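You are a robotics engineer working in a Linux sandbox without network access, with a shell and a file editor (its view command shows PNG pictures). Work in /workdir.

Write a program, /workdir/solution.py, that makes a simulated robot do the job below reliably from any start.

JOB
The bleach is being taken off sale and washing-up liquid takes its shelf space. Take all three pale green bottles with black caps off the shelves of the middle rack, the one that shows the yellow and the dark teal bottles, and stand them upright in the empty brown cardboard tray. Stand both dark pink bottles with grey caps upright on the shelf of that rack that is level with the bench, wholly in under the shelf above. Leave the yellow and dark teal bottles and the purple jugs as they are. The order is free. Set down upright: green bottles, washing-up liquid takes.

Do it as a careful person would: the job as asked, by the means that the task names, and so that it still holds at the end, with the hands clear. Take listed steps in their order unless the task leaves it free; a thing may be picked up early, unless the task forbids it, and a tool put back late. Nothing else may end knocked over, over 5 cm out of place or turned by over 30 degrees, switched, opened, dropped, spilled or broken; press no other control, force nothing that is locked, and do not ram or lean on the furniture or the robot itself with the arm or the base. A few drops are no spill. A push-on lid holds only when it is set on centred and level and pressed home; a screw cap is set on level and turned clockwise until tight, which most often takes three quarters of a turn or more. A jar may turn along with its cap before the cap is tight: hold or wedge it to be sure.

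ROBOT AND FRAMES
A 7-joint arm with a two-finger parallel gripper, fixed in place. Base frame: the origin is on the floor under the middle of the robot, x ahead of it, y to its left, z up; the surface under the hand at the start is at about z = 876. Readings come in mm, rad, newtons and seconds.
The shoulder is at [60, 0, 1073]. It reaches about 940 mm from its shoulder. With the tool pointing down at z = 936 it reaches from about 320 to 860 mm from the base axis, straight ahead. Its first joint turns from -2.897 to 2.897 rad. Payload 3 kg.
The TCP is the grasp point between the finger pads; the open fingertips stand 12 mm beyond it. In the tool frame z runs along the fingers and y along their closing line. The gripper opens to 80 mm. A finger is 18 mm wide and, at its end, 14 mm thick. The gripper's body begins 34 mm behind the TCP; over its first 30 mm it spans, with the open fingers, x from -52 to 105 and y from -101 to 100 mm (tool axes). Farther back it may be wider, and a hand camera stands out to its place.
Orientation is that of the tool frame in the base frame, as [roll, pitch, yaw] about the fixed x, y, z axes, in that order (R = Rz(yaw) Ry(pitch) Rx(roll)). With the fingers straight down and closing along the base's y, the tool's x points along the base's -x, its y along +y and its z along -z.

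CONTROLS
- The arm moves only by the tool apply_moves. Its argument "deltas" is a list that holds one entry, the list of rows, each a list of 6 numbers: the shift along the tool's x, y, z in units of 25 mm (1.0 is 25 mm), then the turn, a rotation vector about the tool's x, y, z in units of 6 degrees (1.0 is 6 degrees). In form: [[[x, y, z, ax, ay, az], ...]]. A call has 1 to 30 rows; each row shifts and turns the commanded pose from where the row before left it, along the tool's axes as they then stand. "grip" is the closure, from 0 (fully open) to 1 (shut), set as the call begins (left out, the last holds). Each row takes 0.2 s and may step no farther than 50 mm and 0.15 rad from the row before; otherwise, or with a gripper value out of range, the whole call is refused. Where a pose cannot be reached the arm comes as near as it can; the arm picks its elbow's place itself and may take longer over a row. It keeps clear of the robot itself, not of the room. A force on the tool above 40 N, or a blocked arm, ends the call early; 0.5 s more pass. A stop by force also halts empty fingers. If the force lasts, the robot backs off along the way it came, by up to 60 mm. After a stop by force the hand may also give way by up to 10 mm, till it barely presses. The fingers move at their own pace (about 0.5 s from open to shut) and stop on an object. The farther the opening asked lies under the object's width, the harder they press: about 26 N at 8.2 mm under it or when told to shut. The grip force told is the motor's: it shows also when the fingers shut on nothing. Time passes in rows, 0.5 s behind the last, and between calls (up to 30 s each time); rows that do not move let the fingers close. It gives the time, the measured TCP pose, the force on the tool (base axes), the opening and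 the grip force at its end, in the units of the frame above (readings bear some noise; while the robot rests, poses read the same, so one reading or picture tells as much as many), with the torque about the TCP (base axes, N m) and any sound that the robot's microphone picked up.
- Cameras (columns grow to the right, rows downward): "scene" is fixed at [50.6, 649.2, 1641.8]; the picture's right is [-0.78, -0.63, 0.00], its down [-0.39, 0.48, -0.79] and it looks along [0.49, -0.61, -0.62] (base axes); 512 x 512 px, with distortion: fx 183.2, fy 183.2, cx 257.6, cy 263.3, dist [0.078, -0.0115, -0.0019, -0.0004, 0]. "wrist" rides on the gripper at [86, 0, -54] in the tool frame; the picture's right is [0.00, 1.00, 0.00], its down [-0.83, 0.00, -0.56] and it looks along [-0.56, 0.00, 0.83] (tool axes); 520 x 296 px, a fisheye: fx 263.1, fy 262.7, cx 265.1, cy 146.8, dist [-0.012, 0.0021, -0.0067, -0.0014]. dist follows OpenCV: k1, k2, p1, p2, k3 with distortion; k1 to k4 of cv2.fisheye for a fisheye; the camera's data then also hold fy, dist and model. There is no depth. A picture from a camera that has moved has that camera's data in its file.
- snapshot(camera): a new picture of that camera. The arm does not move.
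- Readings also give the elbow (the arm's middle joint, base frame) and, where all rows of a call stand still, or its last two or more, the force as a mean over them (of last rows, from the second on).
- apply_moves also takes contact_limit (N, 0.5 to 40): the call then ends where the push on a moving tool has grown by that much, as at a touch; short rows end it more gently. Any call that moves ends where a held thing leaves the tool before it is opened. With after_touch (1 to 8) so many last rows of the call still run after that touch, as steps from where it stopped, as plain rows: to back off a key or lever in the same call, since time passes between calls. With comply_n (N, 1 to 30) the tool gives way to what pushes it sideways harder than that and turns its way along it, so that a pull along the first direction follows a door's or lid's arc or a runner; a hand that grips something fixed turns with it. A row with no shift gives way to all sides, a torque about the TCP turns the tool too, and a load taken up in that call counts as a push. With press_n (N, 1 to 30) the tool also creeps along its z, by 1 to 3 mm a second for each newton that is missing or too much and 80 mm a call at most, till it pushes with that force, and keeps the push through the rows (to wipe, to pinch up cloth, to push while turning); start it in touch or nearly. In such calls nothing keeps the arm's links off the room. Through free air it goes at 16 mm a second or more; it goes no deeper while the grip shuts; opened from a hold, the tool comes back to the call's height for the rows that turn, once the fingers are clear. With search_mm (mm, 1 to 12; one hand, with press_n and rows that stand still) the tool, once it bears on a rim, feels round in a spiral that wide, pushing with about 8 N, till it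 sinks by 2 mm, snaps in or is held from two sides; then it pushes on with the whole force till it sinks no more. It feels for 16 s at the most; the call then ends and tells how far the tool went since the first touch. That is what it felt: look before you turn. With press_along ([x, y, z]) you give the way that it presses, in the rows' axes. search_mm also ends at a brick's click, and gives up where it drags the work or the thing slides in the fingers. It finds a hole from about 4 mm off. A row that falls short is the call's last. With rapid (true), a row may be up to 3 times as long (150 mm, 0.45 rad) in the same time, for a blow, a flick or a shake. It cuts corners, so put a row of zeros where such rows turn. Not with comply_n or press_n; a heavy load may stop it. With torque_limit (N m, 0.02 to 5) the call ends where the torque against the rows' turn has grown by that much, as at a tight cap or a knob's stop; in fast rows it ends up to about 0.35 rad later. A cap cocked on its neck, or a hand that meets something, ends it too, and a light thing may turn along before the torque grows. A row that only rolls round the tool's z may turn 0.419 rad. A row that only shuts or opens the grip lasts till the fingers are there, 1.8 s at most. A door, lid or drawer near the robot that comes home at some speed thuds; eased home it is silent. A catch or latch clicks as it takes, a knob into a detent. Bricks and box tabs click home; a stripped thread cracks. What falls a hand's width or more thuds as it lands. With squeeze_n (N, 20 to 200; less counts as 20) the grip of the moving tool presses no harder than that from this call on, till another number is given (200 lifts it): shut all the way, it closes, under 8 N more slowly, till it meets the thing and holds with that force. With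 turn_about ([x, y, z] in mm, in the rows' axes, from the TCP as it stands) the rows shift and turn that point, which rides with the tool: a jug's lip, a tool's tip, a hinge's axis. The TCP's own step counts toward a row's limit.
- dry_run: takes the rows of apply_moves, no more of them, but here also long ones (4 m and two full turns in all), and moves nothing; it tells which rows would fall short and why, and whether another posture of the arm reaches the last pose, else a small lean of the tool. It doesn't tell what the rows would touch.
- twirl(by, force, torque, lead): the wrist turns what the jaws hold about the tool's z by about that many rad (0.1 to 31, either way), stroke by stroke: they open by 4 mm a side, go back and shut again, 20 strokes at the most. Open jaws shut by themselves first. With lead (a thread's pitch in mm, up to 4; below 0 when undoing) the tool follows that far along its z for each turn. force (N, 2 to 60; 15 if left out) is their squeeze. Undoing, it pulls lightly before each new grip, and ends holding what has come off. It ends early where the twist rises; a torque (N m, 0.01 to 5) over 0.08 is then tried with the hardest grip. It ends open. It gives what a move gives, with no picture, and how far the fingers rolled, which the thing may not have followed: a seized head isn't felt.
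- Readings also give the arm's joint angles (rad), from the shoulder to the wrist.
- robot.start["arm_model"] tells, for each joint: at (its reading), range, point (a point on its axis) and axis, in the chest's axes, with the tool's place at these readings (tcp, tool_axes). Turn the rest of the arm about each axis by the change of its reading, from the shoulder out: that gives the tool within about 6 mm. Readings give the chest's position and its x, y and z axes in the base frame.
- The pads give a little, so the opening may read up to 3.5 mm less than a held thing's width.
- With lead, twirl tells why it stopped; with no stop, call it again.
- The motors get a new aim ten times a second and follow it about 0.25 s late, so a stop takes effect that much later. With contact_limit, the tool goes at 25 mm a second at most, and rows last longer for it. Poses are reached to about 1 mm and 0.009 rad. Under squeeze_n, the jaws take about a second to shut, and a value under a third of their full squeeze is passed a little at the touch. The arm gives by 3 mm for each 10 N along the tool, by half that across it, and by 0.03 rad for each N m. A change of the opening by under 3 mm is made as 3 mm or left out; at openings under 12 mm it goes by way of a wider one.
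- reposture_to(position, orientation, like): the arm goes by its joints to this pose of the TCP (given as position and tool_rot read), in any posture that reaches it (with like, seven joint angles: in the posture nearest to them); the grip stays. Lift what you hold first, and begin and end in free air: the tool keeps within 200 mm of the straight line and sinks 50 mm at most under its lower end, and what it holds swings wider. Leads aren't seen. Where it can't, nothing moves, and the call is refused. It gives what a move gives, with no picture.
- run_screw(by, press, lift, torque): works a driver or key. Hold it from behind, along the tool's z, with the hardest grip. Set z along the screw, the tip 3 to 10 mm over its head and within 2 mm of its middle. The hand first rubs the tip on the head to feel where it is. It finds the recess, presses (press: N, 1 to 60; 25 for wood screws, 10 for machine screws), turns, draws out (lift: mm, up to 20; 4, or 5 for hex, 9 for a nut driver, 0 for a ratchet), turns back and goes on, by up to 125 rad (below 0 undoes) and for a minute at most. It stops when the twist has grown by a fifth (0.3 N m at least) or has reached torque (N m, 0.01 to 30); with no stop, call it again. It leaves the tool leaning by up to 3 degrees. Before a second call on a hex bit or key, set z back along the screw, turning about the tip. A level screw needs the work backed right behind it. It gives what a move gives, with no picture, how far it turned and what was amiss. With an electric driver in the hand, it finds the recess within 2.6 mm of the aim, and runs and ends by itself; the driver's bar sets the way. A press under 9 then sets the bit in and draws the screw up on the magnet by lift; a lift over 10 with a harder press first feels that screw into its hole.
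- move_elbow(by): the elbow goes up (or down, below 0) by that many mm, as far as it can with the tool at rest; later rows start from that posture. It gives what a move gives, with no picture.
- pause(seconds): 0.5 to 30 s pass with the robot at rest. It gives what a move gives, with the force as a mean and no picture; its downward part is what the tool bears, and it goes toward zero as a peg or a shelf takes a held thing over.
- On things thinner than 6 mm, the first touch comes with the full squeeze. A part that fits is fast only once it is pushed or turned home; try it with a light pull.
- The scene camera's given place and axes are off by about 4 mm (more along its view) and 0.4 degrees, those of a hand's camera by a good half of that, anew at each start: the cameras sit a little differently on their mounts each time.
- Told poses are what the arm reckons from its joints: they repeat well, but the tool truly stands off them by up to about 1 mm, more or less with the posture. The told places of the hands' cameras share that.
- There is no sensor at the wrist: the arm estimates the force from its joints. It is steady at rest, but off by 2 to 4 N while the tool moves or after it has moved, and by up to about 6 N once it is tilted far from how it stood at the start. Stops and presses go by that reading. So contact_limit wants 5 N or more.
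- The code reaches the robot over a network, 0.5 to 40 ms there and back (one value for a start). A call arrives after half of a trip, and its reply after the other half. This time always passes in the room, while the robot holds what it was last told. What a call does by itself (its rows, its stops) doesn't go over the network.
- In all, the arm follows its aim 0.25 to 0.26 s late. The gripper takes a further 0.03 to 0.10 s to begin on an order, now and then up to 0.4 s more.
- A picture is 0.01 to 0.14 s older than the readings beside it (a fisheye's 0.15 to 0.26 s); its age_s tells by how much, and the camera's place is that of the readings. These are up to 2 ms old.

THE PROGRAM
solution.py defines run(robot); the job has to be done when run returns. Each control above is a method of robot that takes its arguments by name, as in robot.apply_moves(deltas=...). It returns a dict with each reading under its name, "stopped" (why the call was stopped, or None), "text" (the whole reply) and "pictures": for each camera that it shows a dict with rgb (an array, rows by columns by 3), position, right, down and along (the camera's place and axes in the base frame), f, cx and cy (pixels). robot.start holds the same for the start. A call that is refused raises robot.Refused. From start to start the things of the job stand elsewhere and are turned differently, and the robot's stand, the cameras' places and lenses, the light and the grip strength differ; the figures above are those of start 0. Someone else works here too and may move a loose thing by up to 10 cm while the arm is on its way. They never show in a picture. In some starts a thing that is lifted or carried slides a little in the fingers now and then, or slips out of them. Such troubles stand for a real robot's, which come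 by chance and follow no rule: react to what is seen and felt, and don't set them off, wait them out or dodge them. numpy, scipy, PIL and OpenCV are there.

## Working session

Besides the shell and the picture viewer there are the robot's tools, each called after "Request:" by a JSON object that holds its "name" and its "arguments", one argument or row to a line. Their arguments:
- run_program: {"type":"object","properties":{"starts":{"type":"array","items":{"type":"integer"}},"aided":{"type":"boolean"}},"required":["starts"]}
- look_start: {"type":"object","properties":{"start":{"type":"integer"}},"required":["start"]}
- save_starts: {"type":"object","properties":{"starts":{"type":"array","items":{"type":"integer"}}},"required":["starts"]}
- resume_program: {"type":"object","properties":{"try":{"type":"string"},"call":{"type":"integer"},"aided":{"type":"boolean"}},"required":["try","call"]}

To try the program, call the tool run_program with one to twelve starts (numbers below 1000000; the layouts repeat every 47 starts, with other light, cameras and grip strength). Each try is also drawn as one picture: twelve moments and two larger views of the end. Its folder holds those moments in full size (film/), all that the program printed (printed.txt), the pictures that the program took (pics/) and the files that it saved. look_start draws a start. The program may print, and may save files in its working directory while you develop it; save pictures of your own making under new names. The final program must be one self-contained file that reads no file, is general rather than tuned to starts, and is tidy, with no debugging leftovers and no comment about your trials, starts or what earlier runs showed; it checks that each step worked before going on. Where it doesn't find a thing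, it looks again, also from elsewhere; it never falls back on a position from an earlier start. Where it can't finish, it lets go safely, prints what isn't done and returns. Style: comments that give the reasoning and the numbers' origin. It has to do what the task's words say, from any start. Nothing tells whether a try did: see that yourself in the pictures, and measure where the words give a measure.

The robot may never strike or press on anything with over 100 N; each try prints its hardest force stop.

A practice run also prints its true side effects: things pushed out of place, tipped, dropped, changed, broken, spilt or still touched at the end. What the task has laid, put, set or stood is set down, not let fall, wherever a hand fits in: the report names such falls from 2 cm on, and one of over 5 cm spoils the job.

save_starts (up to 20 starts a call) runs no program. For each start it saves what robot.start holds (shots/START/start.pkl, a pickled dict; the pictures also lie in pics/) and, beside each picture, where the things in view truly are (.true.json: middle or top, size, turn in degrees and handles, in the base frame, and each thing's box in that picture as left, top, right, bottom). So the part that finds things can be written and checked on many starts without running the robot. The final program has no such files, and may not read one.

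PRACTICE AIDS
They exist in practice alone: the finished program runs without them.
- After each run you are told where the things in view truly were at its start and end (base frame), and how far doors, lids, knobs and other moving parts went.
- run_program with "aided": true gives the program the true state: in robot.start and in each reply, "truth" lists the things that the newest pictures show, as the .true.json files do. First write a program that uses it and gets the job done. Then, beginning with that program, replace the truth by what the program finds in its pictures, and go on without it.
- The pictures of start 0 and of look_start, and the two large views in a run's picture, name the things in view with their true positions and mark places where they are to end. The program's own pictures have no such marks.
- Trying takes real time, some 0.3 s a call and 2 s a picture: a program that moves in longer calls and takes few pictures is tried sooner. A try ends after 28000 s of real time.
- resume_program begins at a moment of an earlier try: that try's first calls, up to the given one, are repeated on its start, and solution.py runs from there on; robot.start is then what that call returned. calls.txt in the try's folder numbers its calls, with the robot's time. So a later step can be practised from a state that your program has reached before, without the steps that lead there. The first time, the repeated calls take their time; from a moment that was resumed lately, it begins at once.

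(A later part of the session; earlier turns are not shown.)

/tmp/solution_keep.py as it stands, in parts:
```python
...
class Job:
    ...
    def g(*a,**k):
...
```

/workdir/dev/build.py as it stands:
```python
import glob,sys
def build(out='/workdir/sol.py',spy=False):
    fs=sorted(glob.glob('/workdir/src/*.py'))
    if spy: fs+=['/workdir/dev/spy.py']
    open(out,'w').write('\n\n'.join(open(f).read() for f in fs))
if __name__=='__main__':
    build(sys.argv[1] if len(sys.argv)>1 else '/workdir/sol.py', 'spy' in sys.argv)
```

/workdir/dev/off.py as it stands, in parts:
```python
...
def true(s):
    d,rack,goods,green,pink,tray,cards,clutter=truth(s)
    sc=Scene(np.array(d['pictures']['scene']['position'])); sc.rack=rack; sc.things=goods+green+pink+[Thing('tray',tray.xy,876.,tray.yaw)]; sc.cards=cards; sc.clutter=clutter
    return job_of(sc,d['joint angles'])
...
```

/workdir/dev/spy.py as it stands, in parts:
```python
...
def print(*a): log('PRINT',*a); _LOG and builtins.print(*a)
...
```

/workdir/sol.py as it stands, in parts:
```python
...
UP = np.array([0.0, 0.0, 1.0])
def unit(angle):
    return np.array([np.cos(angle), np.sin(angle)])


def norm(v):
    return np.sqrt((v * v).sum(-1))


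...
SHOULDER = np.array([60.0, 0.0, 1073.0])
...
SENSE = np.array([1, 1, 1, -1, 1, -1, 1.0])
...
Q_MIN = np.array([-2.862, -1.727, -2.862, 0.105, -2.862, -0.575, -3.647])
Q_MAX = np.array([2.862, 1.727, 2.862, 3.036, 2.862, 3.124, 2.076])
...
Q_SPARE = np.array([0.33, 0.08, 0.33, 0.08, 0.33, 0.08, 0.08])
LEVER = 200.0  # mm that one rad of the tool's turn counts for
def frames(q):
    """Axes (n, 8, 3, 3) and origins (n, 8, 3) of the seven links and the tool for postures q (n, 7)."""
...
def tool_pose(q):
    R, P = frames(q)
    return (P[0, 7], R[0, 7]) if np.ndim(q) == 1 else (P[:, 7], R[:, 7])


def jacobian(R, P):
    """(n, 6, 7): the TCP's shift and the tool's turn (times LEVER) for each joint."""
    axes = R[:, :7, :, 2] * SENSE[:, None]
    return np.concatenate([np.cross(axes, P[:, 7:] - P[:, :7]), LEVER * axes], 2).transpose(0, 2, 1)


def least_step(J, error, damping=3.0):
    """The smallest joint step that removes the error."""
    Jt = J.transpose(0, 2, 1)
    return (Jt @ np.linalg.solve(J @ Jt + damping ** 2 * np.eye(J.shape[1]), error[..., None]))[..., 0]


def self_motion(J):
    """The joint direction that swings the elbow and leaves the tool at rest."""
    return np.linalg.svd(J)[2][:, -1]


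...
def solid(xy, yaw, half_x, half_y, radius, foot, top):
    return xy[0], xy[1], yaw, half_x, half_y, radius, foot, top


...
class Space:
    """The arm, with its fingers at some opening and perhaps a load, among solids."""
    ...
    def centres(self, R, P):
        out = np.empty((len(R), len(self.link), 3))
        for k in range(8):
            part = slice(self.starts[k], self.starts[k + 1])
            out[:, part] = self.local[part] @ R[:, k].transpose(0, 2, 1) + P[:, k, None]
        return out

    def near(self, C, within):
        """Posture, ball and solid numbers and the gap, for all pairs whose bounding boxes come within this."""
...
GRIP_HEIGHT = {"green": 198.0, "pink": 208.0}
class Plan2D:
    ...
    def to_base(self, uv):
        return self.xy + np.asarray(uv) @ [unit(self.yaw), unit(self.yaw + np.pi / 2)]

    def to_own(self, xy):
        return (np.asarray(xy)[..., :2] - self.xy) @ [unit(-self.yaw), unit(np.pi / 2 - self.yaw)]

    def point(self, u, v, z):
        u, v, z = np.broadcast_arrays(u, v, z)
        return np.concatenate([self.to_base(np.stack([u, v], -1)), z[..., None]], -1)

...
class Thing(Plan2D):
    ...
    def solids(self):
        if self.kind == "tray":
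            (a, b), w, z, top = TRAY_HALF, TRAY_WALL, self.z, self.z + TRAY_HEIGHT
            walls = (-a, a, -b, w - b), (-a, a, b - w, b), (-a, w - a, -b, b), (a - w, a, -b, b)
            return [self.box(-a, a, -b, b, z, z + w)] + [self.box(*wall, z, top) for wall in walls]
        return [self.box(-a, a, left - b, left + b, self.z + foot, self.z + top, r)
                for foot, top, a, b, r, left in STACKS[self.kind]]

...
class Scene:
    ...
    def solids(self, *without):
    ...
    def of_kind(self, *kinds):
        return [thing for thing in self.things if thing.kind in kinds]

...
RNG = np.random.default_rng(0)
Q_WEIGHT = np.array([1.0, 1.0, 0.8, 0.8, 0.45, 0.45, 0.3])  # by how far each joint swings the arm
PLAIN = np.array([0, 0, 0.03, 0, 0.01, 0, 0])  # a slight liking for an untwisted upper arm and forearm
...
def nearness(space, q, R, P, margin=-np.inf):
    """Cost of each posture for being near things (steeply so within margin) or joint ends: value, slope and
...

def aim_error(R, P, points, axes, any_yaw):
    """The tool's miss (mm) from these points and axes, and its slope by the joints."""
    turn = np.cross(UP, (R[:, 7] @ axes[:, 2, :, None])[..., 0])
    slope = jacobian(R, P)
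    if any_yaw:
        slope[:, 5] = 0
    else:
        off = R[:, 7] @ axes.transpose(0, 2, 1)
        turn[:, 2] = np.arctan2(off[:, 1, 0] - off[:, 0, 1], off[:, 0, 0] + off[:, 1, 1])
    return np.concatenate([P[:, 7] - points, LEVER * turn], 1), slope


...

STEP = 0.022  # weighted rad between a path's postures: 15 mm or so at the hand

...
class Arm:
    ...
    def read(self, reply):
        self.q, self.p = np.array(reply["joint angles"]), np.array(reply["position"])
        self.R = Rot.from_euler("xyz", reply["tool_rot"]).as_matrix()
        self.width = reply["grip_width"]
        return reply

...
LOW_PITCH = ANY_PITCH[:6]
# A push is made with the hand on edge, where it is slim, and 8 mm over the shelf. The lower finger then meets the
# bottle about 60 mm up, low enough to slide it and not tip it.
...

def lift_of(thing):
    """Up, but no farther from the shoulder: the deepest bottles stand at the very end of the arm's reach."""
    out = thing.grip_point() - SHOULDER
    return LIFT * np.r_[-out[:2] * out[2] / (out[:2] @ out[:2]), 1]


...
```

```bash
cd /workdir && export OMP_NUM_THREADS=1 && cat > dev/t56.py <<'E'
from off import *
import sol
def tip_postures(space,point,local,tries=150):
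    """postures with the tool point `local` at `point`, any orientation"""
    q=RNG.uniform(Q_MIN,Q_MAX,(tries,7))
    q[:,0]=np.arctan2(point[1],point[0]-60)+RNG.uniform(-.8,.8,tries); q[:,1]=RNG.uniform(0,1.5,tries); q[:,3]=RNG.uniform(.5,1.8,tries)
    def err(R,P):
        p=P[:,7]+R[:,7]@local; axes=R[:,:7,:,2]*SENSE[:,None]
        return p-point,np.cross(axes,p[:,None]-P[:,:7]).transpose(0,2,1)
    def stepped(step,limit):
        step=step*limit/np.maximum(limit,np.abs(step).max(1,keepdims=True)); return np.clip(q+step,Q_MIN+Q_SPARE,Q_MAX-Q_SPARE)
    for _ in range(15):
        e,J=err(*frames(q)); q=stepped(least_step(J,-e,10.),.5)
    for turn in range(70):
        R,P=frames(q); e,J=err(R,P); c,g,H=nearness(space,q,R,P,8 if turn>40 else -np.inf); Jt=J.transpose(0,2,1)
        q=stepped(-np.linalg.solve(H+Jt@J+1.*np.eye(7),g[...,None]+Jt@e[...,None])[...,0],.3 if turn<30 else .1 if turn<55 else .015)
        if turn in(10,25): k=np.argsort(c+.2*(e**2).sum(1))[:len(q)//2]; q=q[k]
    e,_=err(*frames(q)); gap=np.where(norm(e)<1.5,space.gap(q),-99); return q,gap
def worst(space,q):
    R,P=frames(q); n,b,s,d=space.near(space.centres(R,P),30); o=np.argsort(d)[:3]
    return [(int(space.link[b[i]]),space.local[b[i]].astype(int).tolist(),int(s[i]),round(float(d[i]))) for i in o]
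if __name__=='__main__':
  s=int(sys.argv[1]); j=true(s); sc=j.scene; r=sc.rack
  th=min(sc.of_kind('green'),key=lambda t:norm(r.to_own(t.xy)-[180,-190])+(t.z>1000)*1000)
  sc.things=[t for t in sc.things if t is th or t.kind not in GRIP_HEIGHT]
  for h in (-130,-110,-90,-75,-60,-45,30,45,60,75,90):
    way=np.r_[unit(r.yaw+np.radians(h)),0]
    for d in (-12,25,55,85):
        foot=np.r_[th.xy,876]+d*way
        others=[(*s[:7],s[7]-7*(s[7]==876)) for s in sc.solids(th)]
        b=[(x[0],x[1],x[2],x[3]-12,x[4]-12,x[5]-12,x[6],x[7]) for x in Thing('green',foot[:2],876.).solids()]
        sp=Space(others+b,80)
        q,gap=tip_postures(sp,foot-45*way+50*UP,np.array([0,48,3.]))
        q2,gap2=tip_postures(sp,foot-45*way+50*UP,np.array([0,-48,3.])); q,gap=np.vstack([q,q2]),np.r_[gap,gap2]
        i=gap.argmax(); R=tool_pose(q[i])[1]
        print(h,d,'gap %.0f'%gap[i],'yaw %.0f pitch %.0f'%(np.degrees(np.arctan2(R[1,2],R[0,2])-r.yaw),-np.degrees(np.arcsin(R[2,2]))),'up',(10*R[2]).round().astype(int),worst(sp,q[i]),flush=True)
E
python3 dev/t56.py 46 > /tmp/a46 & python3 dev/t56.py 17 > /tmp/a17; wait; cat /tmp/a46; echo; cut -c1-60 /tmp/a17
```

```text
-130 -12 gap 11 yaw -61 pitch 33 up [ 8 -2 -5] [(7, [0, 48, 3], 77, 11), (7, [0, 51, -13], 77, 14), (7, [0, 73, -84], 20, 18)]
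-130 25 gap 11 yaw -81 pitch 22 up [-3  9 -4] [(7, [0, -48, 3], 77, 11), (7, [-40, 14, -52], 77, 16), (7, [0, -51, -13], 77, 21)]
-130 55 gap 11 yaw -88 pitch 21 up [-3  9 -4] [(7, [0, -48, 3], 77, 11), (7, [-40, -14, -72], 20, 15), (5, [0, 0, 6], 20, 16)]
-130 85 gap -99 yaw -90 pitch 50 up [ 3  6 -8] [(7, [0, 73, -84], 20, 7), (5, [0, 0, 6], 20, 8), (7, [8, 89, -46], 77, 8)]
-110 -12 gap 11 yaw -64 pitch 49 up [-7 -1 -7] [(7, [0, -48, 3], 77, 11), (7, [0, -73, -84], 20, 12), (7, [88, 0, -58], 1, 15)]
-110 25 gap 11 yaw -81 pitch 24 up [-4  8 -4] [(7, [0, -48, 3], 77, 11), (7, [-40, 14, -52], 77, 22), (7, [0, -51, -13], 77, 24)]
-110 55 gap 11 yaw -86 pitch 22 up [-3  9 -4] [(7, [0, -48, 3], 77, 11), (5, [0, 0, 6], 20, 14), (7, [0, -73, -84], 20, 16)]
-110 85 gap 7 yaw -90 pitch 13 up [-2 10 -2] [(4, [0, 90, -75], 76, 7), (5, [0, 0, 6], 20, 7), (4, [0, 90, -75], 74, 7)]
-90 -12 gap 11 yaw -78 pitch 20 up [ 7 -6 -3] [(7, [0, 48, 3], 77, 11), (7, [8, 89, -46], 20, 15), (7, [88, 0, -58], 20, 17)]
-90 25 gap 11 yaw -83 pitch 22 up [-4  8 -4] [(7, [0, -48, 3], 77, 11), (7, [-8, -89, -46], 20, 18), (7, [0, 48, 3], 77, 18)]
-90 55 gap 11 yaw -83 pitch 20 up [-4  8 -3] [(7, [0, -48, 3], 77, 11), (5, [0, 0, 6], 20, 12), (7, [0, -73, -84], 20, 14)]
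-90 85 gap -6 yaw 22 pitch 22 up [ 1 -9 -4] [(7, [-40, 14, -72], 20, -6), (7, [-40, -14, -72], 20, -1), (7, [88, 0, -58], 77, 0)]
-75 -12 gap 11 yaw -84 pitch 17 up [-5  8 -3] [(7, [0, -48, 3], 77, 11), (7, [-8, -89, -46], 20, 17), (7, [0, 48, 3], 77, 18)]
-75 25 gap 11 yaw -83 pitch 20 up [-5  8 -3] [(7, [0, -48, 3], 77, 11), (7, [0, 48, 3], 77, 12), (7, [-8, -89, -46], 20, 12)]
-75 55 gap 11 yaw -81 pitch 19 up [-5  8 -3] [(5, [0, 0, 6], 20, 11), (7, [0, -48, 3], 77, 11), (7, [0, -73, -84], 20, 11)]
-75 85 gap 8 yaw 12 pitch 59 up [ 3 -4 -9] [(7, [0, 48, 3], 1, 8), (7, [88, 0, -58], 77, 8), (7, [0, -52, -56], 77, 9)]
-60 -12 gap 8 yaw -89 pitch 11 up [-6  8 -2] [(7, [-8, -89, -46], 20, 8), (7, [0, 48, 3], 77, 8), (7, [0, -48, 3], 77, 11)]
-60 25 gap 9 yaw -82 pitch 61 up [ 3  4 -9] [(7, [0, 73, -84], 20, 9), (7, [0, -48, 3], 1, 10), (7, [0, 48, 3], 77, 11)]
-60 55 gap 8 yaw -73 pitch 49 up [ 5  4 -8] [(5, [0, 0, 6], 20, 8), (7, [0, -48, 3], 1, 8), (7, [0, 48, 3], 77, 11)]
-60 85 gap 10 yaw 37 pitch 11 up [  1 -10  -2] [(7, [88, 0, -58], 77, 10), (7, [0, 51, -13], 77, 11), (7, [-40, -14, -72], 20, 11)]
-45 -12 gap -99 yaw -100 pitch 2 up [ -1 -10   0] [(7, [88, 0, -58], 20, 3), (7, [8, -89, -46], 20, 7), (7, [8, 89, -46], 1, 7)]
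-45 25 gap 8 yaw -85 pitch 62 up [ 3  4 -9] [(7, [0, 73, -84], 20, 8), (7, [0, -48, 3], 1, 9), (7, [0, 48, 3], 77, 11)]
-45 55 gap 9 yaw -72 pitch 49 up [ 5  4 -8] [(5, [0, 0, 6], 20, 9), (7, [0, -48, 3], 1, 9), (7, [0, 48, 3], 77, 11)]
-45 85 gap 11 yaw 44 pitch 15 up [  1 -10  -3] [(7, [0, 48, 3], 77, 11), (7, [88, 0, -58], 77, 12), (7, [0, 51, -13], 77, 13)]
30 -12 gap 11 yaw 61 pitch 28 up [-7 -5 -5] [(7, [0, 48, 3], 77, 11), (4, [0, 82, 0], 12, 15), (7, [-40, -14, -52], 77, 16)]
30 25 gap 8 yaw 58 pitch 10 up [-6 -8 -2] [(7, [-8, 89, -46], 20, 8), (7, [0, -48, 3], 77, 8), (7, [0, 48, 3], 77, 11)]
30 55 gap 11 yaw 53 pitch 12 up [-6 -8 -2] [(7, [0, 48, 3], 77, 11), (7, [0, 73, -84], 20, 13), (7, [0, -48, 3], 77, 14)]
30 85 gap 11 yaw 60 pitch 12 up [  2 -10  -2] [(7, [0, 48, 3], 77, 11), (7, [0, -48, 3], 77, 12), (7, [-8, 89, -46], 1, 14)]
45 -12 gap 11 yaw 83 pitch 49 up [-6 -3 -8] [(7, [0, -48, 3], 77, 11), (7, [-40, -14, -52], 20, 11), (7, [88, 0, -58], 1, 12)]
45 25 gap 11 yaw 57 pitch 18 up [-6 -8 -3] [(7, [0, 48, 3], 77, 11), (7, [-8, 89, -46], 20, 12), (7, [0, -48, 3], 77, 16)]
45 55 gap 11 yaw 55 pitch 14 up [-5 -8 -2] [(7, [0, 48, 3], 77, 11), (7, [0, 73, -84], 20, 15), (7, [0, 78, -56], 20, 16)]
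45 85 gap 11 yaw 51 pitch 7 up [-5 -9 -1] [(7, [0, 48, 3], 77, 11), (7, [8, 89, -46], 1, 11), (7, [0, 73, -84], 20, 14)]
60 -12 gap 11 yaw 49 pitch 36 up [ 8  0 -6] [(7, [0, -48, 3], 77, 11), (7, [8, -89, -46], 20, 11), (5, [88, 43, 0], 6, 15)]
60 25 gap 11 yaw 56 pitch 21 up [-5 -8 -4] [(7, [0, 48, 3], 77, 11), (7, [-8, 89, -46], 20, 18), (7, [0, 78, -56], 20, 21)]
60 55 gap 11 yaw 56 pitch 16 up [-5 -8 -3] [(7, [0, 48, 3], 77, 11), (7, [0, 73, -84], 20, 17), (7, [0, 78, -56], 20, 17)]
60 85 gap 11 yaw 56 pitch 9 up [-4 -9 -1] [(7, [0, 48, 3], 77, 11), (7, [8, 89, -46], 1, 11), (7, [0, 73, -84], 20, 13)]
75 -12 gap 11 yaw 43 pitch 49 up [-6  2 -8] [(7, [0, 48, 3], 77, 11), (7, [88, 0, -58], 1, 13), (7, [8, 89, -46], 20, 16)]
75 25 gap 11 yaw 55 pitch 22 up [-5 -8 -4] [(7, [0, 48, 3], 77, 11), (7, [-8, 89, -46], 20, 23), (7, [0, 51, -13], 77, 25)]
75 55 gap 11 yaw 58 pitch 18 up [-4 -9 -3] [(7, [0, 48, 3], 77, 11), (7, [-40, 14, -72], 20, 16), (7, [-8, 89, -46], 20, 17)]
75 85 gap 11 yaw 61 pitch 11 up [-4 -9 -2] [(7, [0, 73, -84], 20, 11), (7, [0, 48, 3], 77, 11), (7, [8, 89, -46], 1, 13)]
90 -12 gap 11 yaw 71 pitch 54 up [-5 -3 -8] [(7, [0, -48, 3], 77, 11), (7, [-40, 14, -52], 20, 18), (7, [0, -51, -13], 77, 19)]
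90 25 gap 11 yaw 50 pitch 15 up [ 7  7 -3] [(7, [0, -48, 3], 77, 11), (7, [8, -89, -46], 20, 12), (7, [88, 0, -58], 20, 15)]
90 55 gap 11 yaw 59 pitch 19 up [-4 -9 -3] [(7, [0, 48, 3], 77, 11), (7, [-40, 14, -72], 20, 14), (7, [-8, 89, -46], 20, 17)]
90 85 gap 8 yaw 65 pitch 18 up [-3 -9 -3] [(7, [-40, 14, -72], 20, 8), (4, [0, 40, 0], 20, 8), (7, [0, 73, -84], 20, 8)]

-130 -12 gap 11 yaw -45 pitch 6 up [ 8 -6 -1] [(7, [0, 48, 3
-130 25 gap 11 yaw -66 pitch 18 up [-4  9 -3] [(7, [0, -48, 
-130 55 gap 7 yaw -75 pitch 25 up [-3  9 -4] [(7, [-40, -14,
-130 85 gap -99 yaw -76 pitch 56 up [ 4  4 -8] [(7, [0, 73, 
-110 -12 gap 11 yaw -53 pitch 42 up [ 7  2 -7] [(7, [0, 48, 
-110 25 gap 11 yaw -69 pitch 23 up [-4  9 -4] [(7, [0, -48, 
-110 55 gap 8 yaw -75 pitch 22 up [-3  9 -4] [(7, [-40, -14,
-110 85 gap -99 yaw -72 pitch 50 up [ 4  5 -8] [(7, [-40, 14
-90 -12 gap 11 yaw -61 pitch 36 up [-6  5 -6] [(7, [0, -48, 
-90 25 gap 11 yaw -71 pitch 23 up [-4  8 -4] [(7, [0, -48, 3
-90 55 gap 9 yaw -74 pitch 18 up [-3  9 -3] [(7, [0, -73, -8
-90 85 gap 7 yaw -75 pitch 9 up [-3 10 -2] [(6, [0, 0, 80], 
-75 -12 gap 11 yaw -69 pitch 24 up [-5  8 -4] [(7, [0, -48, 
-75 25 gap 10 yaw -72 pitch 21 up [-4  8 -4] [(7, [-8, -89, 
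-75 55 gap 8 yaw -72 pitch 16 up [-4  9 -3] [(7, [0, -73, -8
-75 85 gap 8 yaw -72 pitch 6 up [-2 10 -1] [(7, [8, -89, -46
-60 -12 gap 9 yaw -74 pitch 22 up [-5  8 -4] [(7, [-40, -14,
-60 25 gap 6 yaw -70 pitch 61 up [ 3  4 -9] [(7, [0, 73, -84
-60 55 gap 9 yaw -60 pitch 54 up [ 4  4 -8] [(7, [0, -48, 3]
-60 85 gap 9 yaw 44 pitch 11 up [  1 -10  -2] [(7, [-40, -14
-45 -12 gap -99 yaw -103 pitch 45 up [-5  5 -7] [(7, [-40, 1
-45 25 gap 6 yaw -73 pitch 61 up [ 2  4 -9] [(7, [0, 73, -84
-45 55 gap 9 yaw -59 pitch 54 up [ 5  4 -8] [(7, [0, -48, 3]
-45 85 gap 11 yaw 46 pitch 10 up [  1 -10  -2] [(7, [0, 48, 
30 -12 gap -99 yaw 60 pitch 9 up [-6 -8 -2] [(7, [-40, 14, -
30 25 gap -99 yaw -76 pitch 57 up [ 3  4 -8] [(7, [0, 73, -8
30 55 gap 8 yaw -56 pitch 59 up [ 3  4 -9] [(7, [0, -48, 3],
30 85 gap 11 yaw -61 pitch 13 up [ 1 10 -2] [(7, [0, -48, 3]
45 -12 gap 8 yaw 55 pitch 12 up [-5 -8 -2] [(7, [-40, 14, -5
45 25 gap -99 yaw 54 pitch 8 up [-4 -9 -1] [(7, [-40, 14, -7
45 55 gap 3 yaw 51 pitch 8 up [-3 -9 -1] [(7, [0, 73, -84], 
45 85 gap 8 yaw -58 pitch 12 up [ 1 10 -2] [(7, [88, 0, -58]
60 -12 gap 11 yaw 50 pitch 21 up [-5 -8 -4] [(7, [0, 48, 3],
60 25 gap 5 yaw 51 pitch 6 up [-4 -9 -1] [(7, [-40, 14, -72]
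60 55 gap 3 yaw 53 pitch 12 up [-3 -9 -2] [(7, [0, 73, -84],
60 85 gap 6 yaw -35 pitch 55 up [ 4  4 -8] [(7, [0, 26, -56]
75 -12 gap 11 yaw 45 pitch 21 up [-5 -8 -4] [(7, [0, 48, 3],
75 25 gap 8 yaw 49 pitch 20 up [-4 -9 -3] [(7, [0, 78, -56],
75 55 gap -99 yaw 56 pitch 14 up [-2 -9 -2] [(7, [-40, 14, -
75 85 gap -99 yaw -33 pitch 54 up [ 4  4 -8] [(7, [0, 26, -5
90 -12 gap 11 yaw 38 pitch 11 up [ 7  7 -2] [(7, [0, -48, 3]
90 25 gap 8 yaw 49 pitch 16 up [-4 -9 -3] [(7, [-40, 14, -72
90 55 gap -99 yaw 55 pitch 15 up [-2 -9 -3] [(7, [-40, 14, -
90 85 gap -99 yaw -33 pitch 58 up [ 4  4 -8] [(7, [0, 26, -5
```

```bash
cd /workdir && rm -rf src_bak7 && cp -r src src_bak7 && cp solution.py dev/solution_v2.py && python3 - <<'E'
p='src/c_plan.py'; s=open(p).read()
old=s[s.index('def aim_error('):s.index('STEP = 0.022')]
new='''def stepped(q, step, limit):
    step = step * limit / np.maximum(limit, np.abs(step).max(1, keepdims=True))
    return np.clip(q + step, Q_MIN + Q_SPARE, Q_MAX - Q_SPARE)


def settle(space, q, miss, swing=0.0):
    """A step towards no miss and more room, and the cost and the miss before it. miss(R, P) gives the miss (mm) and
    its slope by the joints; swing is the dislike of swinging the elbow."""
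    R, P = frames(q)
    error, slope = miss(R, P)
    cost, g, H = nearness(space, q, R, P)
    if swing:
        way = self_motion(jacobian(R, P))
        H += swing * way[:, :, None] * way[:, None]
    St = slope.transpose(0, 2, 1)
    step = -np.linalg.solve(H + St @ slope + 1.5 * np.eye(7), (g + PLAIN * q)[..., None] + St @ error[..., None])
    return step[..., 0], cost + (PLAIN * q * q).sum(1), norm(error)


def roomiest(space, points, miss, tries, keep):
    """For each aim, which lies at one of these points, the roomiest few postures for which miss(aim, R, P) vanishes.
    Returns them with their clearance and the number of their aim."""
    aim = np.repeat(np.arange(len(points)), tries)
    q = RNG.uniform(Q_MIN, Q_MAX, (len(aim), 7))
    q[:, 0] = np.arctan2(points[aim, 1], points[aim, 0] - SHOULDER[0]) + RNG.uniform(-1.3, 1.3, len(aim))
    q[:, 1], q[:, 3] = RNG.uniform(-1.0, 1.5, len(aim)), RNG.uniform(0.6, 2.6, len(aim))
    for _ in range(25):
        error, slope = miss(aim, *frames(q))
        q = stepped(q, least_step(slope, -error, 10.0), 0.5)
    q, aim = q[norm(error) < 60], aim[norm(error) < 60]
    # From there each posture slides to where it has the most room. Those that have become alike or stay stuck in
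    # something are dropped on the way.
    for turn in range(29):
        if len(q) == 0:
            return q, np.zeros(0), aim
        step, cost, error = settle(space, q, functools.partial(miss, aim))
        if turn < 28:
            q = stepped(q, step, 0.3 if turn < 16 else 0.1 if turn < 24 else 0.01)
        if turn in (3, 9, 28):
            most = {3: tries // 3, 9: max(keep, tries // 6), 28: keep}[turn]
            chosen = [[] for _ in points]
            for i in np.argsort(cost + 0.2 * error ** 2):
                own = chosen[aim[i]]
                if len(own) < most and (turn < 28 or error[i] < 1.0) and (
                        not own or norm((q[own] - q[i]) * Q_WEIGHT).min() > 0.3):
                    own.append(i)
            chosen = np.array(sum(chosen, []), int)
            q, aim = q[chosen], aim[chosen]
    return q, space.gap(q), aim


def postures_at(space, points, axes, any_yaw=True, tries=60, keep=6):
    """The roomiest postures with the TCP at these points and these tool axes, which may turn about the vertical."""
    points, axes = np.broadcast_arrays(np.reshape(points, (-1, 3, 1)), np.reshape(axes, (-1, 3, 3)))

    def miss(aim, R, P):
        off = R[:, 7] @ axes[aim].transpose(0, 2, 1)
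        turn = np.cross(UP, off[..., 2])
        turn[:, 2] = np.arctan2(off[:, 1, 0] - off[:, 0, 1], off[:, 0, 0] + off[:, 1, 1]) * (not any_yaw)
        turn[:, 2] += off[:, 2, 2] < 0  # or a tool that is upside down would pass for level
        slope = jacobian(R, P)
        slope[:, 5] *= not any_yaw
        return np.concatenate([P[:, 7] - points[aim, :, 0], LEVER * turn], 1), slope

    return roomiest(space, points[..., 0], miss, tries, keep)


'''
s=s.replace(old,new)
s+='''

# A push is made with a corner of one open finger's tip, which is 18 by 14 mm across.
TIP_MIDDLE, TIP_HALF = np.array([0, 47.0, 3.0]), np.array([9.0, 7.0, 9.0])
PUSH_HEIGHT = 50.0  # one and a half radii: low enough for a bottle to slide and not tip
# How far the bottle has gone at each posture of a stroke. It drifts off the finger, so a stroke cannot be long.
STAGES = np.array([-15, -5, 5, 15, 25, 35, 45, 55, 65, 75.0])


def push_strokes(solids, bottle, way):
    """Strokes that push the bottle along way, with the hand turned however it has the most room: their postures
    (stroke, stage) and their least clearance up to each stage."""
    def stage(k):
        # The bottle counts as thinner, most where the finger is meant to touch it.
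        x, y = bottle.xy + max(STAGES[k], 0) * way[:2]
        parts = [solid((x, y), 0, r, r, r, bottle.z + foot, bottle.z + top)
                 for foot, top, r in ((0, 85, 20), (85, 165, 31), (165, 216, 20))]
        point = np.r_[bottle.xy, bottle.z + PUSH_HEIGHT] + (STAGES[k] - 35) * way

        def miss(finger, R, P):
            own = TIP_MIDDLE * np.where(finger[:, None], [1, -1, 1], 1) + TIP_HALF * np.tanh(way @ R[:, 7] / 0.15)
            corner, J = R[:, 7] @ own[..., None], jacobian(R, P)
            return P[:, 7] + corner[..., 0] - point, J[:, :3] + np.cross(J[:, 3:], corner, axis=1) / LEVER

        return Space(solids + parts, 80), np.array([point, point]), miss

    q, gap, finger = roomiest(*stage(5), 60, 4)
    q, finger = q[gap > 3], finger[gap > 3]
    strokes, gaps = np.repeat(q[:, None], len(STAGES), 1), np.zeros((len(q), len(STAGES)))
    for k in (5, 4, 3, 2, 1, 0, 6, 7, 8, 9) * (len(q) > 0):  # from the middle out, each from its neighbour
        (space, _, miss), q = stage(k), strokes[:, k + np.sign(5 - k)]
        for limit in (0.04, 0.04, 0.02, 0.01, 0.005, 0):
            step, _, error = settle(space, q, functools.partial(miss, finger), 100)
            q = stepped(q, step, limit + 1e-9)
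        strokes[:, k], gaps[:, k] = q, np.where(error < 1.5, space.gap(q), -99)
    return strokes, np.minimum.accumulate(gaps, 1)
'''
open(p,'w').write(s)
E
python3 dev/build.py sol.py; cat > dev/t57.py <<'E'
from off import *
s=int(sys.argv[1]); j=true(s); sc=j.scene; r=sc.rack
th=min(sc.of_kind('green'),key=lambda t:norm(r.to_own(t.xy)-[180,-190])+(t.z>1000)*1000)
for uv in [r.to_own(th.xy)]+(eval(sys.argv[2]) if len(sys.argv)>2 else []):
    th.xy=r.to_base(uv); t0=time.process_time(); print('from',np.round(uv))
    for h in range(-150,151,15):
        way=np.r_[unit(r.yaw+np.radians(h)),0]
        st,g=push_strokes(sc.solids(th),th,way)
        if len(st) and g[:,4].max()>2:
            i=np.clip(g,0,12).sum(1).argmax(); R=tool_pose(st[i,5])[1]
            print('%4d'%h,len(st),g.max(0).round().astype(int),'yaw %.0f pitch %.0f'%(np.degrees(np.arctan2(R[1,2],R[0,2])-r.yaw),-np.degrees(np.arcsin(R[2,2]))),'up',(10*R[2]).round().astype(int),flush=True)
    print('cpu',time.process_time()-t0)
E
export OMP_NUM_THREADS=1; python3 dev/t57.py 46 > /tmp/a46 & python3 dev/t57.py 17 "[(180,-240),(182,-155)]" > /tmp/a17; wait; cat /tmp/a46; echo; cat /tmp/a17
```

```text
from [ 178. -200.]
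-150 5 [14  9  5  4  4  4  4  4  4  4] yaw -81 pitch 26 up [-3  8 -4]
-135 3 [14 10  6  6  6  6  6  6  6  6] yaw -83 pitch 28 up [-3  8 -5]
-120 7 [12 11  7  7  7  7  7  7  7  7] yaw -82 pitch 30 up [-3  8 -5]
-105 8 [14 12  7  7  7  7  7  7  7  7] yaw -80 pitch 29 up [-2  8 -5]
 -90 6 [14 12  7  7  7  7  7  7  6  5] yaw -80 pitch 30 up [-3  8 -5]
 -75 6 [11 10  6  6  6  6  6  5  5  3] yaw -79 pitch 29 up [-4  8 -5]
  60 6 [20 10  5  5  5  5  5  5  4  4] yaw 52 pitch 16 up [-4 -9 -3]
  90 7 [22 12  7  7  7  7  7  6  6  6] yaw 48 pitch 12 up [-5 -9 -2]
 105 8 [21 11  7  7  7  7  6  6 -1 -6] yaw 48 pitch 12 up [-5 -9 -2]
 120 8 [ 19  10   6   5   5   5   5   5  -4 -99] yaw 49 pitch 12 up [-5 -9 -2]
 135 8 [17 11  7  6  5  5  4  4  0 -2] yaw 66 pitch 32 up [-3 -8 -5]
cpu 6.104003507

from [ 180. -179.]
-150 6 [18  9  4  4  4  4  4  4  0 -6] yaw -72 pitch 5 up [-4  9 -1]
-135 8 [20 11  6  6  6  6  6  6  1 -3] yaw -72 pitch 7 up [-4  9 -1]
-120 8 [21 12  7  7  7  7  7  7  5  1] yaw -73 pitch 33 up [ 3  8 -5]
-105 8 [21 11  6  6  6  6  6  6  6  5] yaw -72 pitch 33 up [ 3  8 -5]
 -90 4 [21 11  6  5  5  5  5  5  5  4] yaw -73 pitch 14 up [-4  9 -2]
 -75 6 [20 10  6  6  6  6  6  6  6  6] yaw -77 pitch 37 up [ 3  7 -6]
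 -60 3 [20 11  6  6  6  6  6  6  6  6] yaw -78 pitch 37 up [ 3  7 -6]
  75 3 [19 10  5  5  5  5  5  1  0 -5] yaw 51 pitch 33 up [ 3 -8 -5]
  90 5 [22 12  7  7  7  7  5  2  0 -1] yaw 51 pitch 6 up [-4 -9 -1]
 105 5 [21 12  7  7  7  7  4  0 -3 -7] yaw 51 pitch 31 up [ 3 -8 -5]
 120 4 [ 19  10   6   6   6   6   3  -2  -6 -12] yaw 50 pitch -7 up [-4 -9  1]
 135 3 [  6   6   2   2   2   2   2  -4  -9 -99] yaw 50 pitch 2 up [-4 -9  0]
cpu 5.292873063999999
from [ 180 -240]
-135 2 [19 11  6  6  6  6  5  1 -3 -6] yaw -75 pitch -5 up [-2 10  1]
-120 3 [ 21  12   7   7   7   7   4  -1  -5 -13] yaw -75 pitch -5 up [-2 10  1]
-105 1 [ 21  11   6   6   6   5   0  -5 -99 -99] yaw -73 pitch 33 up [ 3  8 -5]
 -15 8 [10 10  6  6  6  6  6  6  6  6] yaw 40 pitch -15 up [-4 -9  3]
   0 8 [17 12  7  7  7  7  7  7  7  6] yaw 41 pitch 37 up [ 2 -8 -6]
  15 8 [22 12  7  7  7  7  7  7  7  7] yaw 41 pitch 36 up [ 4 -7 -6]
  30 8 [21 12  7  7  7  7  7  7  7  7] yaw 41 pitch 36 up [ 4 -7 -6]
  45 8 [21 11  6  6  6  6  6  6  6  5] yaw 41 pitch 36 up [ 5 -7 -6]
  60 8 [22 12  7  7  6  6  6  6  6  6] yaw 31 pitch -14 up [-4 -9  2]
  75 8 [22 12  7  7  7  7  7  7  7  7] yaw 34 pitch -14 up [-3 -9  2]
  90 8 [22 12  7  7  7  7  7  7  7  7] yaw 35 pitch -14 up [-3 -9  2]
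 105 8 [22 12  7  7  7  6  6  6  6  6] yaw 37 pitch -14 up [-3 -9  2]
 120 8 [17 11  7  7  7  7  7  4  4  4] yaw 52 pitch 33 up [-5 -7 -5]
cpu 4.901749543999999
from [ 182 -155]
-150 6 [ 16  10   6   6   6   6   4  -1 -99 -99] yaw -82 pitch 31 up [-4  8 -5]
-135 7 [20 11  6  6  6  6  6  6  6  1] yaw -70 pitch 10 up [-4  9 -2]
-120 8 [21 12  7  7  7  7  7  6  6  5] yaw -70 pitch 11 up [-4  9 -2]
-105 8 [22 12  7  7  7  7  7  6  6  6] yaw -69 pitch 31 up [ 4  7 -5]
 -90 8 [22 12  7  7  7  6  6  5  5  5] yaw -71 pitch 18 up [-4  9 -3]
 -75 8 [21 11  6  6  6  6  6  6  6  6] yaw -76 pitch 38 up [ 3  7 -6]
 -60 8 [21 12  7  7  7  7  7  7  7  7] yaw -77 pitch 39 up [ 2  7 -6]
 -45 7 [16 12  7  7  7  7  7  7  7  7] yaw -77 pitch 39 up [ 2  7 -6]
cpu 5.045523284
```

```bash
cd /workdir && export OMP_NUM_THREADS=1; cat > dev/t58.py <<'E'
from t56 import *
s=int(sys.argv[1]); j=true(s); sc=j.scene; r=sc.rack
th=min(sc.of_kind('green'),key=lambda t:norm(r.to_own(t.xy)-[180,-190])+(t.z>1000)*1000)
for h in (-105,-90,75,90):
    way=np.r_[unit(r.yaw+np.radians(h)),0]
    st,g=push_strokes(sc.solids(th),th,way)
    for x,gg in zip(st,g):
        at=th.xy+STAGES[5]*way[:2]; B=Space([solid(at,0,35,35,35,876,876+155)],80); O=Space(sc.solids(th),80)
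        R=tool_pose(x[5])[1]
        print(h,gg[[2,5,9]].round(),'n',(10*way@R).round().astype(int),'up',(10*R[2]).round().astype(int),'others',O.gap(x)[[0,2,5,7,9]].round(),worst(B,x[5]))
E
python3 dev/t58.py 46
```

```text
-105 [6. 6. 2.] n [ 6 -1  8] up [ 5 -7 -5] others [ 8. 10.  9.  3.  2.] [(7, [0, 48, 3], 0, 2), (7, [0, 51, -13], 0, 15), (7, [0, 54, -28], 0, 26)]
-105 [6. 6. 2.] n [ 6 -1  8] up [ 5 -7 -5] others [ 8. 10.  9.  3.  2.] [(7, [0, 48, 3], 0, 2), (7, [0, 51, -13], 0, 15), (7, [0, 54, -28], 0, 26)]
-105 [-99. -99. -99.] n [1 8 6] up [ 4  5 -7] others [ 1.  6. 12. 14. 10.] [(7, [0, 48, 3], 0, 0), (7, [0, 51, -13], 0, 7), (7, [8, 89, -46], 0, 10)]
-105 [0. 0. 0.] n [-1  8  6] up [ 4  6 -7] others [ 0.  5. 11. 12.  9.] [(7, [0, 48, 3], 0, 0), (7, [0, 51, -13], 0, 6), (7, [-8, 89, -46], 0, 9)]
-105 [-99. -99. -99.] n [-5  3  8] up [-3  8 -5] others [13. 15. 18. 18.  9.] [(7, [0, -48, 3], 0, 3), (7, [0, -51, -13], 0, 16), (7, [-40, -14, -52], 0, 22)]
-105 [7. 7. 7.] n [-5  3  8] up [-3  8 -5] others [15. 15. 18. 18.  9.] [(7, [0, -48, 3], 0, 3), (7, [0, -51, -13], 0, 16), (7, [-40, -14, -52], 0, 22)]
-105 [-99. -99. -99.] n [-2 -8  6] up [-5 -5 -7] others [ 1.  6.  8.  4. -0.] [(7, [0, -48, 3], 0, 1), (7, [0, -51, -13], 0, 8), (7, [-8, -89, -46], 0, 10)]
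-105 [-99. -99. -99.] n [-2 -8  6] up [-5 -5 -7] others [ 1.  6.  8.  4. -0.] [(7, [0, -48, 3], 0, 1), (7, [0, -51, -13], 0, 8), (7, [-8, -89, -46], 0, 10)]
-90 [-2. -2. -2.] n [3 7 7] up [ 3  6 -8] others [-2.  5. 13. 15.  8.] [(7, [0, 48, 3], 0, 2), (7, [0, 51, -13], 0, 10), (7, [8, 89, -46], 0, 12)]
-90 [-2. -2. -2.] n [3 7 7] up [ 3  6 -8] others [-2.  5. 13. 15.  8.] [(7, [0, 48, 3], 0, 2), (7, [0, 51, -13], 0, 10), (7, [8, 89, -46], 0, 12)]
-90 [  6.   6. -99.] n [ 5 -3  8] up [ 5 -7 -5] others [6. 9. 8. 5. 2.] [(7, [0, 48, 3], 0, 3), (7, [0, 51, -13], 0, 16), (7, [0, -48, 3], 0, 25)]
-90 [6. 6. 1.] n [ 5 -3  8] up [ 5 -7 -5] others [6. 9. 8. 5. 1.] [(7, [0, 48, 3], 0, 3), (7, [0, 51, -13], 0, 16), (7, [0, -48, 3], 0, 25)]
-90 [7. 7. 5.] n [-3  4  9] up [-3  8 -5] others [14. 15. 17. 15.  5.] [(7, [0, -48, 3], 0, 3), (7, [0, -51, -13], 0, 17), (7, [0, 48, 3], 0, 19)]
-90 [-3. -3. -3.] n [-4 -7  7] up [-4 -5 -8] others [-3.  5.  8.  6.  2.] [(7, [0, -48, 3], 0, 2), (7, [0, -51, -13], 0, 10), (7, [-8, -89, -46], 0, 14)]
75 [-99. -99. -99.] n [-2  4  9] up [-3 -9  3] others [23. 10. 16. 18. 14.] [(7, [0, 48, 3], 0, 2), (7, [0, 51, -13], 0, 14), (7, [0, 54, -28], 0, 24)]
75 [6. 5. 5.] n [-5  0  9] up [-4 -9 -3] others [32. 22. 17. 17. 15.] [(7, [0, 48, 3], 0, 1), (7, [0, 51, -13], 0, 15), (7, [0, 54, -28], 0, 27)]
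75 [-99. -99. -99.] n [0 6 8] up [-5  7 -5] others [ 6. 12. 15.  4. -0.] [(7, [0, 48, 3], 0, 0), (7, [0, 51, -13], 0, 10), (7, [0, 54, -28], 0, 19)]
75 [-99. -99. -99.] n [0 6 8] up [-5  7 -5] others [ 4. 10. 14.  3. -2.] [(7, [0, 48, 3], 0, 0), (7, [0, 51, -13], 0, 10), (7, [0, 54, -28], 0, 20)]
75 [-99. -99. -99.] n [-2 -6  8] up [ 1 -8 -6] others [11. 13. 19. 16. 12.] [(7, [0, -48, 3], 0, 1), (7, [0, -51, -13], 0, 11), (7, [-8, -89, -46], 0, 17)]
75 [2. 2. 2.] n [-1 -6  8] up [ 2 -8 -6] others [ 2.  8. 18. 14. 10.] [(7, [0, -48, 3], 0, 1), (7, [0, -51, -13], 0, 10), (7, [-8, -89, -46], 0, 18)]
75 [1. 1. 1.] n [-2 -6  8] up [ 1 -8 -6] others [ 1.  8. 16. 12.  9.] [(7, [0, -48, 3], 0, 1), (7, [0, -51, -13], 0, 11), (7, [-8, -89, -46], 0, 18)]
75 [-99. -99. -99.] n [-2 -6  8] up [ 1 -8 -6] others [ 1.  8. 17. 12.  9.] [(7, [0, -48, 3], 0, 1), (7, [0, -51, -13], 0, 11), (7, [-8, -89, -46], 0, 18)]
90 [-99. -99. -99.] n [-5  4  8] up [-3 -9  3] others [ 7.  1. 15. 16.  9.] [(7, [0, 48, 3], 0, 3), (7, [0, 51, -13], 0, 13), (7, [0, 54, -28], 0, 23)]
90 [7. 6. 6.] n [-7  2  7] up [-5 -9 -2] others [30. 25. 18. 16. 11.] [(7, [0, 48, 3], 0, 2), (7, [0, 51, -13], 0, 13), (7, [0, 54, -28], 0, 24)]
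90 [ 6.  6. -3.] n [2 7 7] up [-6  7 -4] others [ 9. 11. 15.  4. -3.] [(7, [0, 48, 3], 0, 2), (7, [0, 51, -13], 0, 10), (7, [0, 54, -28], 0, 19)]
90 [  6.   6. -99.] n [2 7 7] up [-6  7 -4] others [11. 12. 16.  5. -2.] [(7, [0, 48, 3], 0, 2), (7, [0, 51, -13], 0, 10), (7, [0, 54, -28], 0, 19)]
90 [-99. -99. -99.] n [-5 -5  7] up [ 0 -8 -6] others [11. 11. 17. 14.  9.] [(7, [0, -48, 3], 0, 3), (7, [0, -51, -13], 0, 12), (7, [-8, -89, -46], 0, 17)]
90 [-99. -99. -99.] n [ 3 -6  7] up [7 7 2] others [ 5.  1. 12.  4. -3.] [(7, [0, -48, 3], 0, 2), (7, [0, -51, -13], 0, 12), (7, [0, -54, -28], 0, 21)]
90 [-99. -99. -99.] n [ 3 -6  7] up [7 7 2] others [ 5.  1. 12.  4. -3.] [(7, [0, -48, 3], 0, 2), (7, [0, -51, -13], 0, 12), (7, [0, -54, -28], 0, 21)]
90 [-99. -99. -99.] n [ 6 -3  7] up [ 7  7 -3] others [25. 17. 11.  7. -1.] [(7, [0, -48, 3], 0, 3), (7, [0, -51, -13], 0, 14), (7, [0, -54, -28], 0, 24)]
```

```bash
cd /workdir && export OMP_NUM_THREADS=1; cat >> dev/t58.py <<'E'
        if gg[5]>5:
            B=Space([solid(at,0,r_,r_,r_,876+a,876+b) for a,b,r_ in ((0, 85, 20), (85, 165, 31), (165, 216, 20))],80)
            print('   ',worst(B,x[5]),B.gap(x[5]),th.z,gg.round()); sys.exit()
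E
python3 dev/t58.py 46; grep -n "foot, top, r in" sol.py
```

```text
-105 [6. 6. 2.] n [ 6 -1  8] up [ 5 -7 -5] others [ 8. 10.  9.  3.  2.] [(7, [0, 48, 3], 0, 2), (7, [0, 51, -13], 0, 15), (7, [0, 54, -28], 0, 26)]
    [(7, [0, 48, 3], 1, 6), (7, [88, 0, -58], 2, 9), (7, [0, 51, -13], 1, 19)] [6.2] 876.0 [8. 7. 6. 6. 6. 6. 6. 3. 2. 2.]
665:                 for foot, top, r in ((0, 85, 20), (85, 165, 31), (165, 216, 20))]
```

```bash
cd /workdir && python3 - <<'E'
p='src/f_job.py'; s=open(p).read()
old=s[s.index('# A push is made with the hand on edge'):s.index('\n\ndef lift_of')]
s=s.replace(old,'')
open(p,'w').write(s)
E
python3 dev/build.py sol.py; export OMP_NUM_THREADS=1; python3 dev/t57.py 46 > /tmp/a46 & python3 dev/t57.py 17 "[(180,-240),(182,-155)]" > /tmp/a17; wait; cat /tmp/a46; echo; cat /tmp/a17
```

```text
from [ 178. -200.]
  45 6 [22 18 17 14 11 10 10 10 10  7] yaw 55 pitch 22 up [-6 -7 -4]
  60 3 [25 20 17 17 17 15 14 11  8  5] yaw 54 pitch 25 up [-5 -8 -4]
  75 6 [27 22 17 17 17 16 15 12  9  6] yaw 55 pitch 25 up [-5 -8 -4]
  90 8 [27 23 18 18 17 17 16 14 12 10] yaw 54 pitch 22 up [-5 -8 -4]
 105 4 [26 21 18 18 18 18 17 14  8  5] yaw 53 pitch 19 up [-5 -8 -3]
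 120 4 [22 18 16 16 16 16 16 13  7  1] yaw 52 pitch 18 up [-5 -8 -3]
 135 6 [9 5 5 5 5 5 5 5 5 0] yaw 51 pitch 15 up [-6 -8 -3]
cpu 5.009251725

from [ 180. -179.]
-150 1 [  4   2   2   2   2   2   2   2  -2 -99] yaw -68 pitch 15 up [-4  9 -3]
-135 1 [ 15  13  13  13  13  13  10   5   1 -99] yaw -69 pitch 18 up [-4  9 -3]
-120 3 [21 19 17 16 15 14 10  6  3 -1] yaw -70 pitch 20 up [-4  9 -3]
-105 3 [21 18 15 15 14 13 10  9  6  4] yaw -71 pitch 24 up [-3  8 -4]
 -90 1 [21 18 16 16 14 12 12  8  6  4] yaw -71 pitch 24 up [-4  8 -4]
 -75 1 [17 15 14 12 10  9  8  7  5  1] yaw -70 pitch 23 up [-4  8 -4]
  75 2 [21 18 15 10  6  4  3  3  1 -1] yaw 51 pitch 19 up [-3 -9 -3]
  90 2 [21 19 16 14  9  5  2  0 -1 -3] yaw 50 pitch 17 up [-3 -9 -3]
 105 3 [17 16 15 14 11  6  2 -1 -4 -7] yaw 50 pitch 15 up [-3 -9 -3]
 120 2 [  7   7   7   7   7   7   2  -2  -7 -99] yaw 50 pitch 14 up [-3 -9 -2]
cpu 4.983647782
from [ 180 -240]
   0 7 [4 4 4 4 4 4 4 4 4 4] yaw 41 pitch 11 up [ 8  5 -2]
  15 8 [12  9  9  9  9  9  9  9  9  9] yaw 40 pitch 20 up [-7 -6 -3]
  30 8 [23 16 13 13 13 13 13 12  8  7] yaw 37 pitch 25 up [-6 -7 -4]
  45 8 [23 20 16 16 16 16 16 12  9  7] yaw 37 pitch 25 up [-6 -7 -4]
  60 8 [28 23 17 17 17 17 17 14 10  7] yaw 36 pitch 24 up [-6 -7 -4]
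  75 8 [29 23 18 18 18 18 17 17 14 10] yaw 34 pitch 22 up [-6 -7 -4]
  90 7 [29 21 18 18 18 18 18 18 17 15] yaw 34 pitch 21 up [-6 -7 -4]
 105 8 [22 18 16 16 16 16 16 16 16 13] yaw 35 pitch 20 up [-6 -7 -3]
 120 8 [5 3 3 3 3 3 3 3 3 3] yaw 34 pitch 16 up [-7 -7 -3]
cpu 4.881043485999999
from [ 182 -155]
-135 2 [12 10  9  9  9  9  9  9  5 -1] yaw -64 pitch 19 up [-5  8 -3]
-120 2 [19 17 15 15 15 15 14 11  6  1] yaw -65 pitch 20 up [-4  8 -3]
-105 4 [24 20 16 15 15 15 14 11  8  7] yaw -67 pitch 23 up [-4  8 -4]
 -90 4 [21 16 14 14 14 14 14 14 13 10] yaw -67 pitch 25 up [-4  8 -4]
 -75 4 [22 18 16 16 16 14 12 11 11  9] yaw -65 pitch 24 up [-4  8 -4]
 -60 4 [17 16 14 12 10  9  8  8  8  7] yaw -65 pitch 22 up [-5  8 -4]
cpu 4.945782727000001
```

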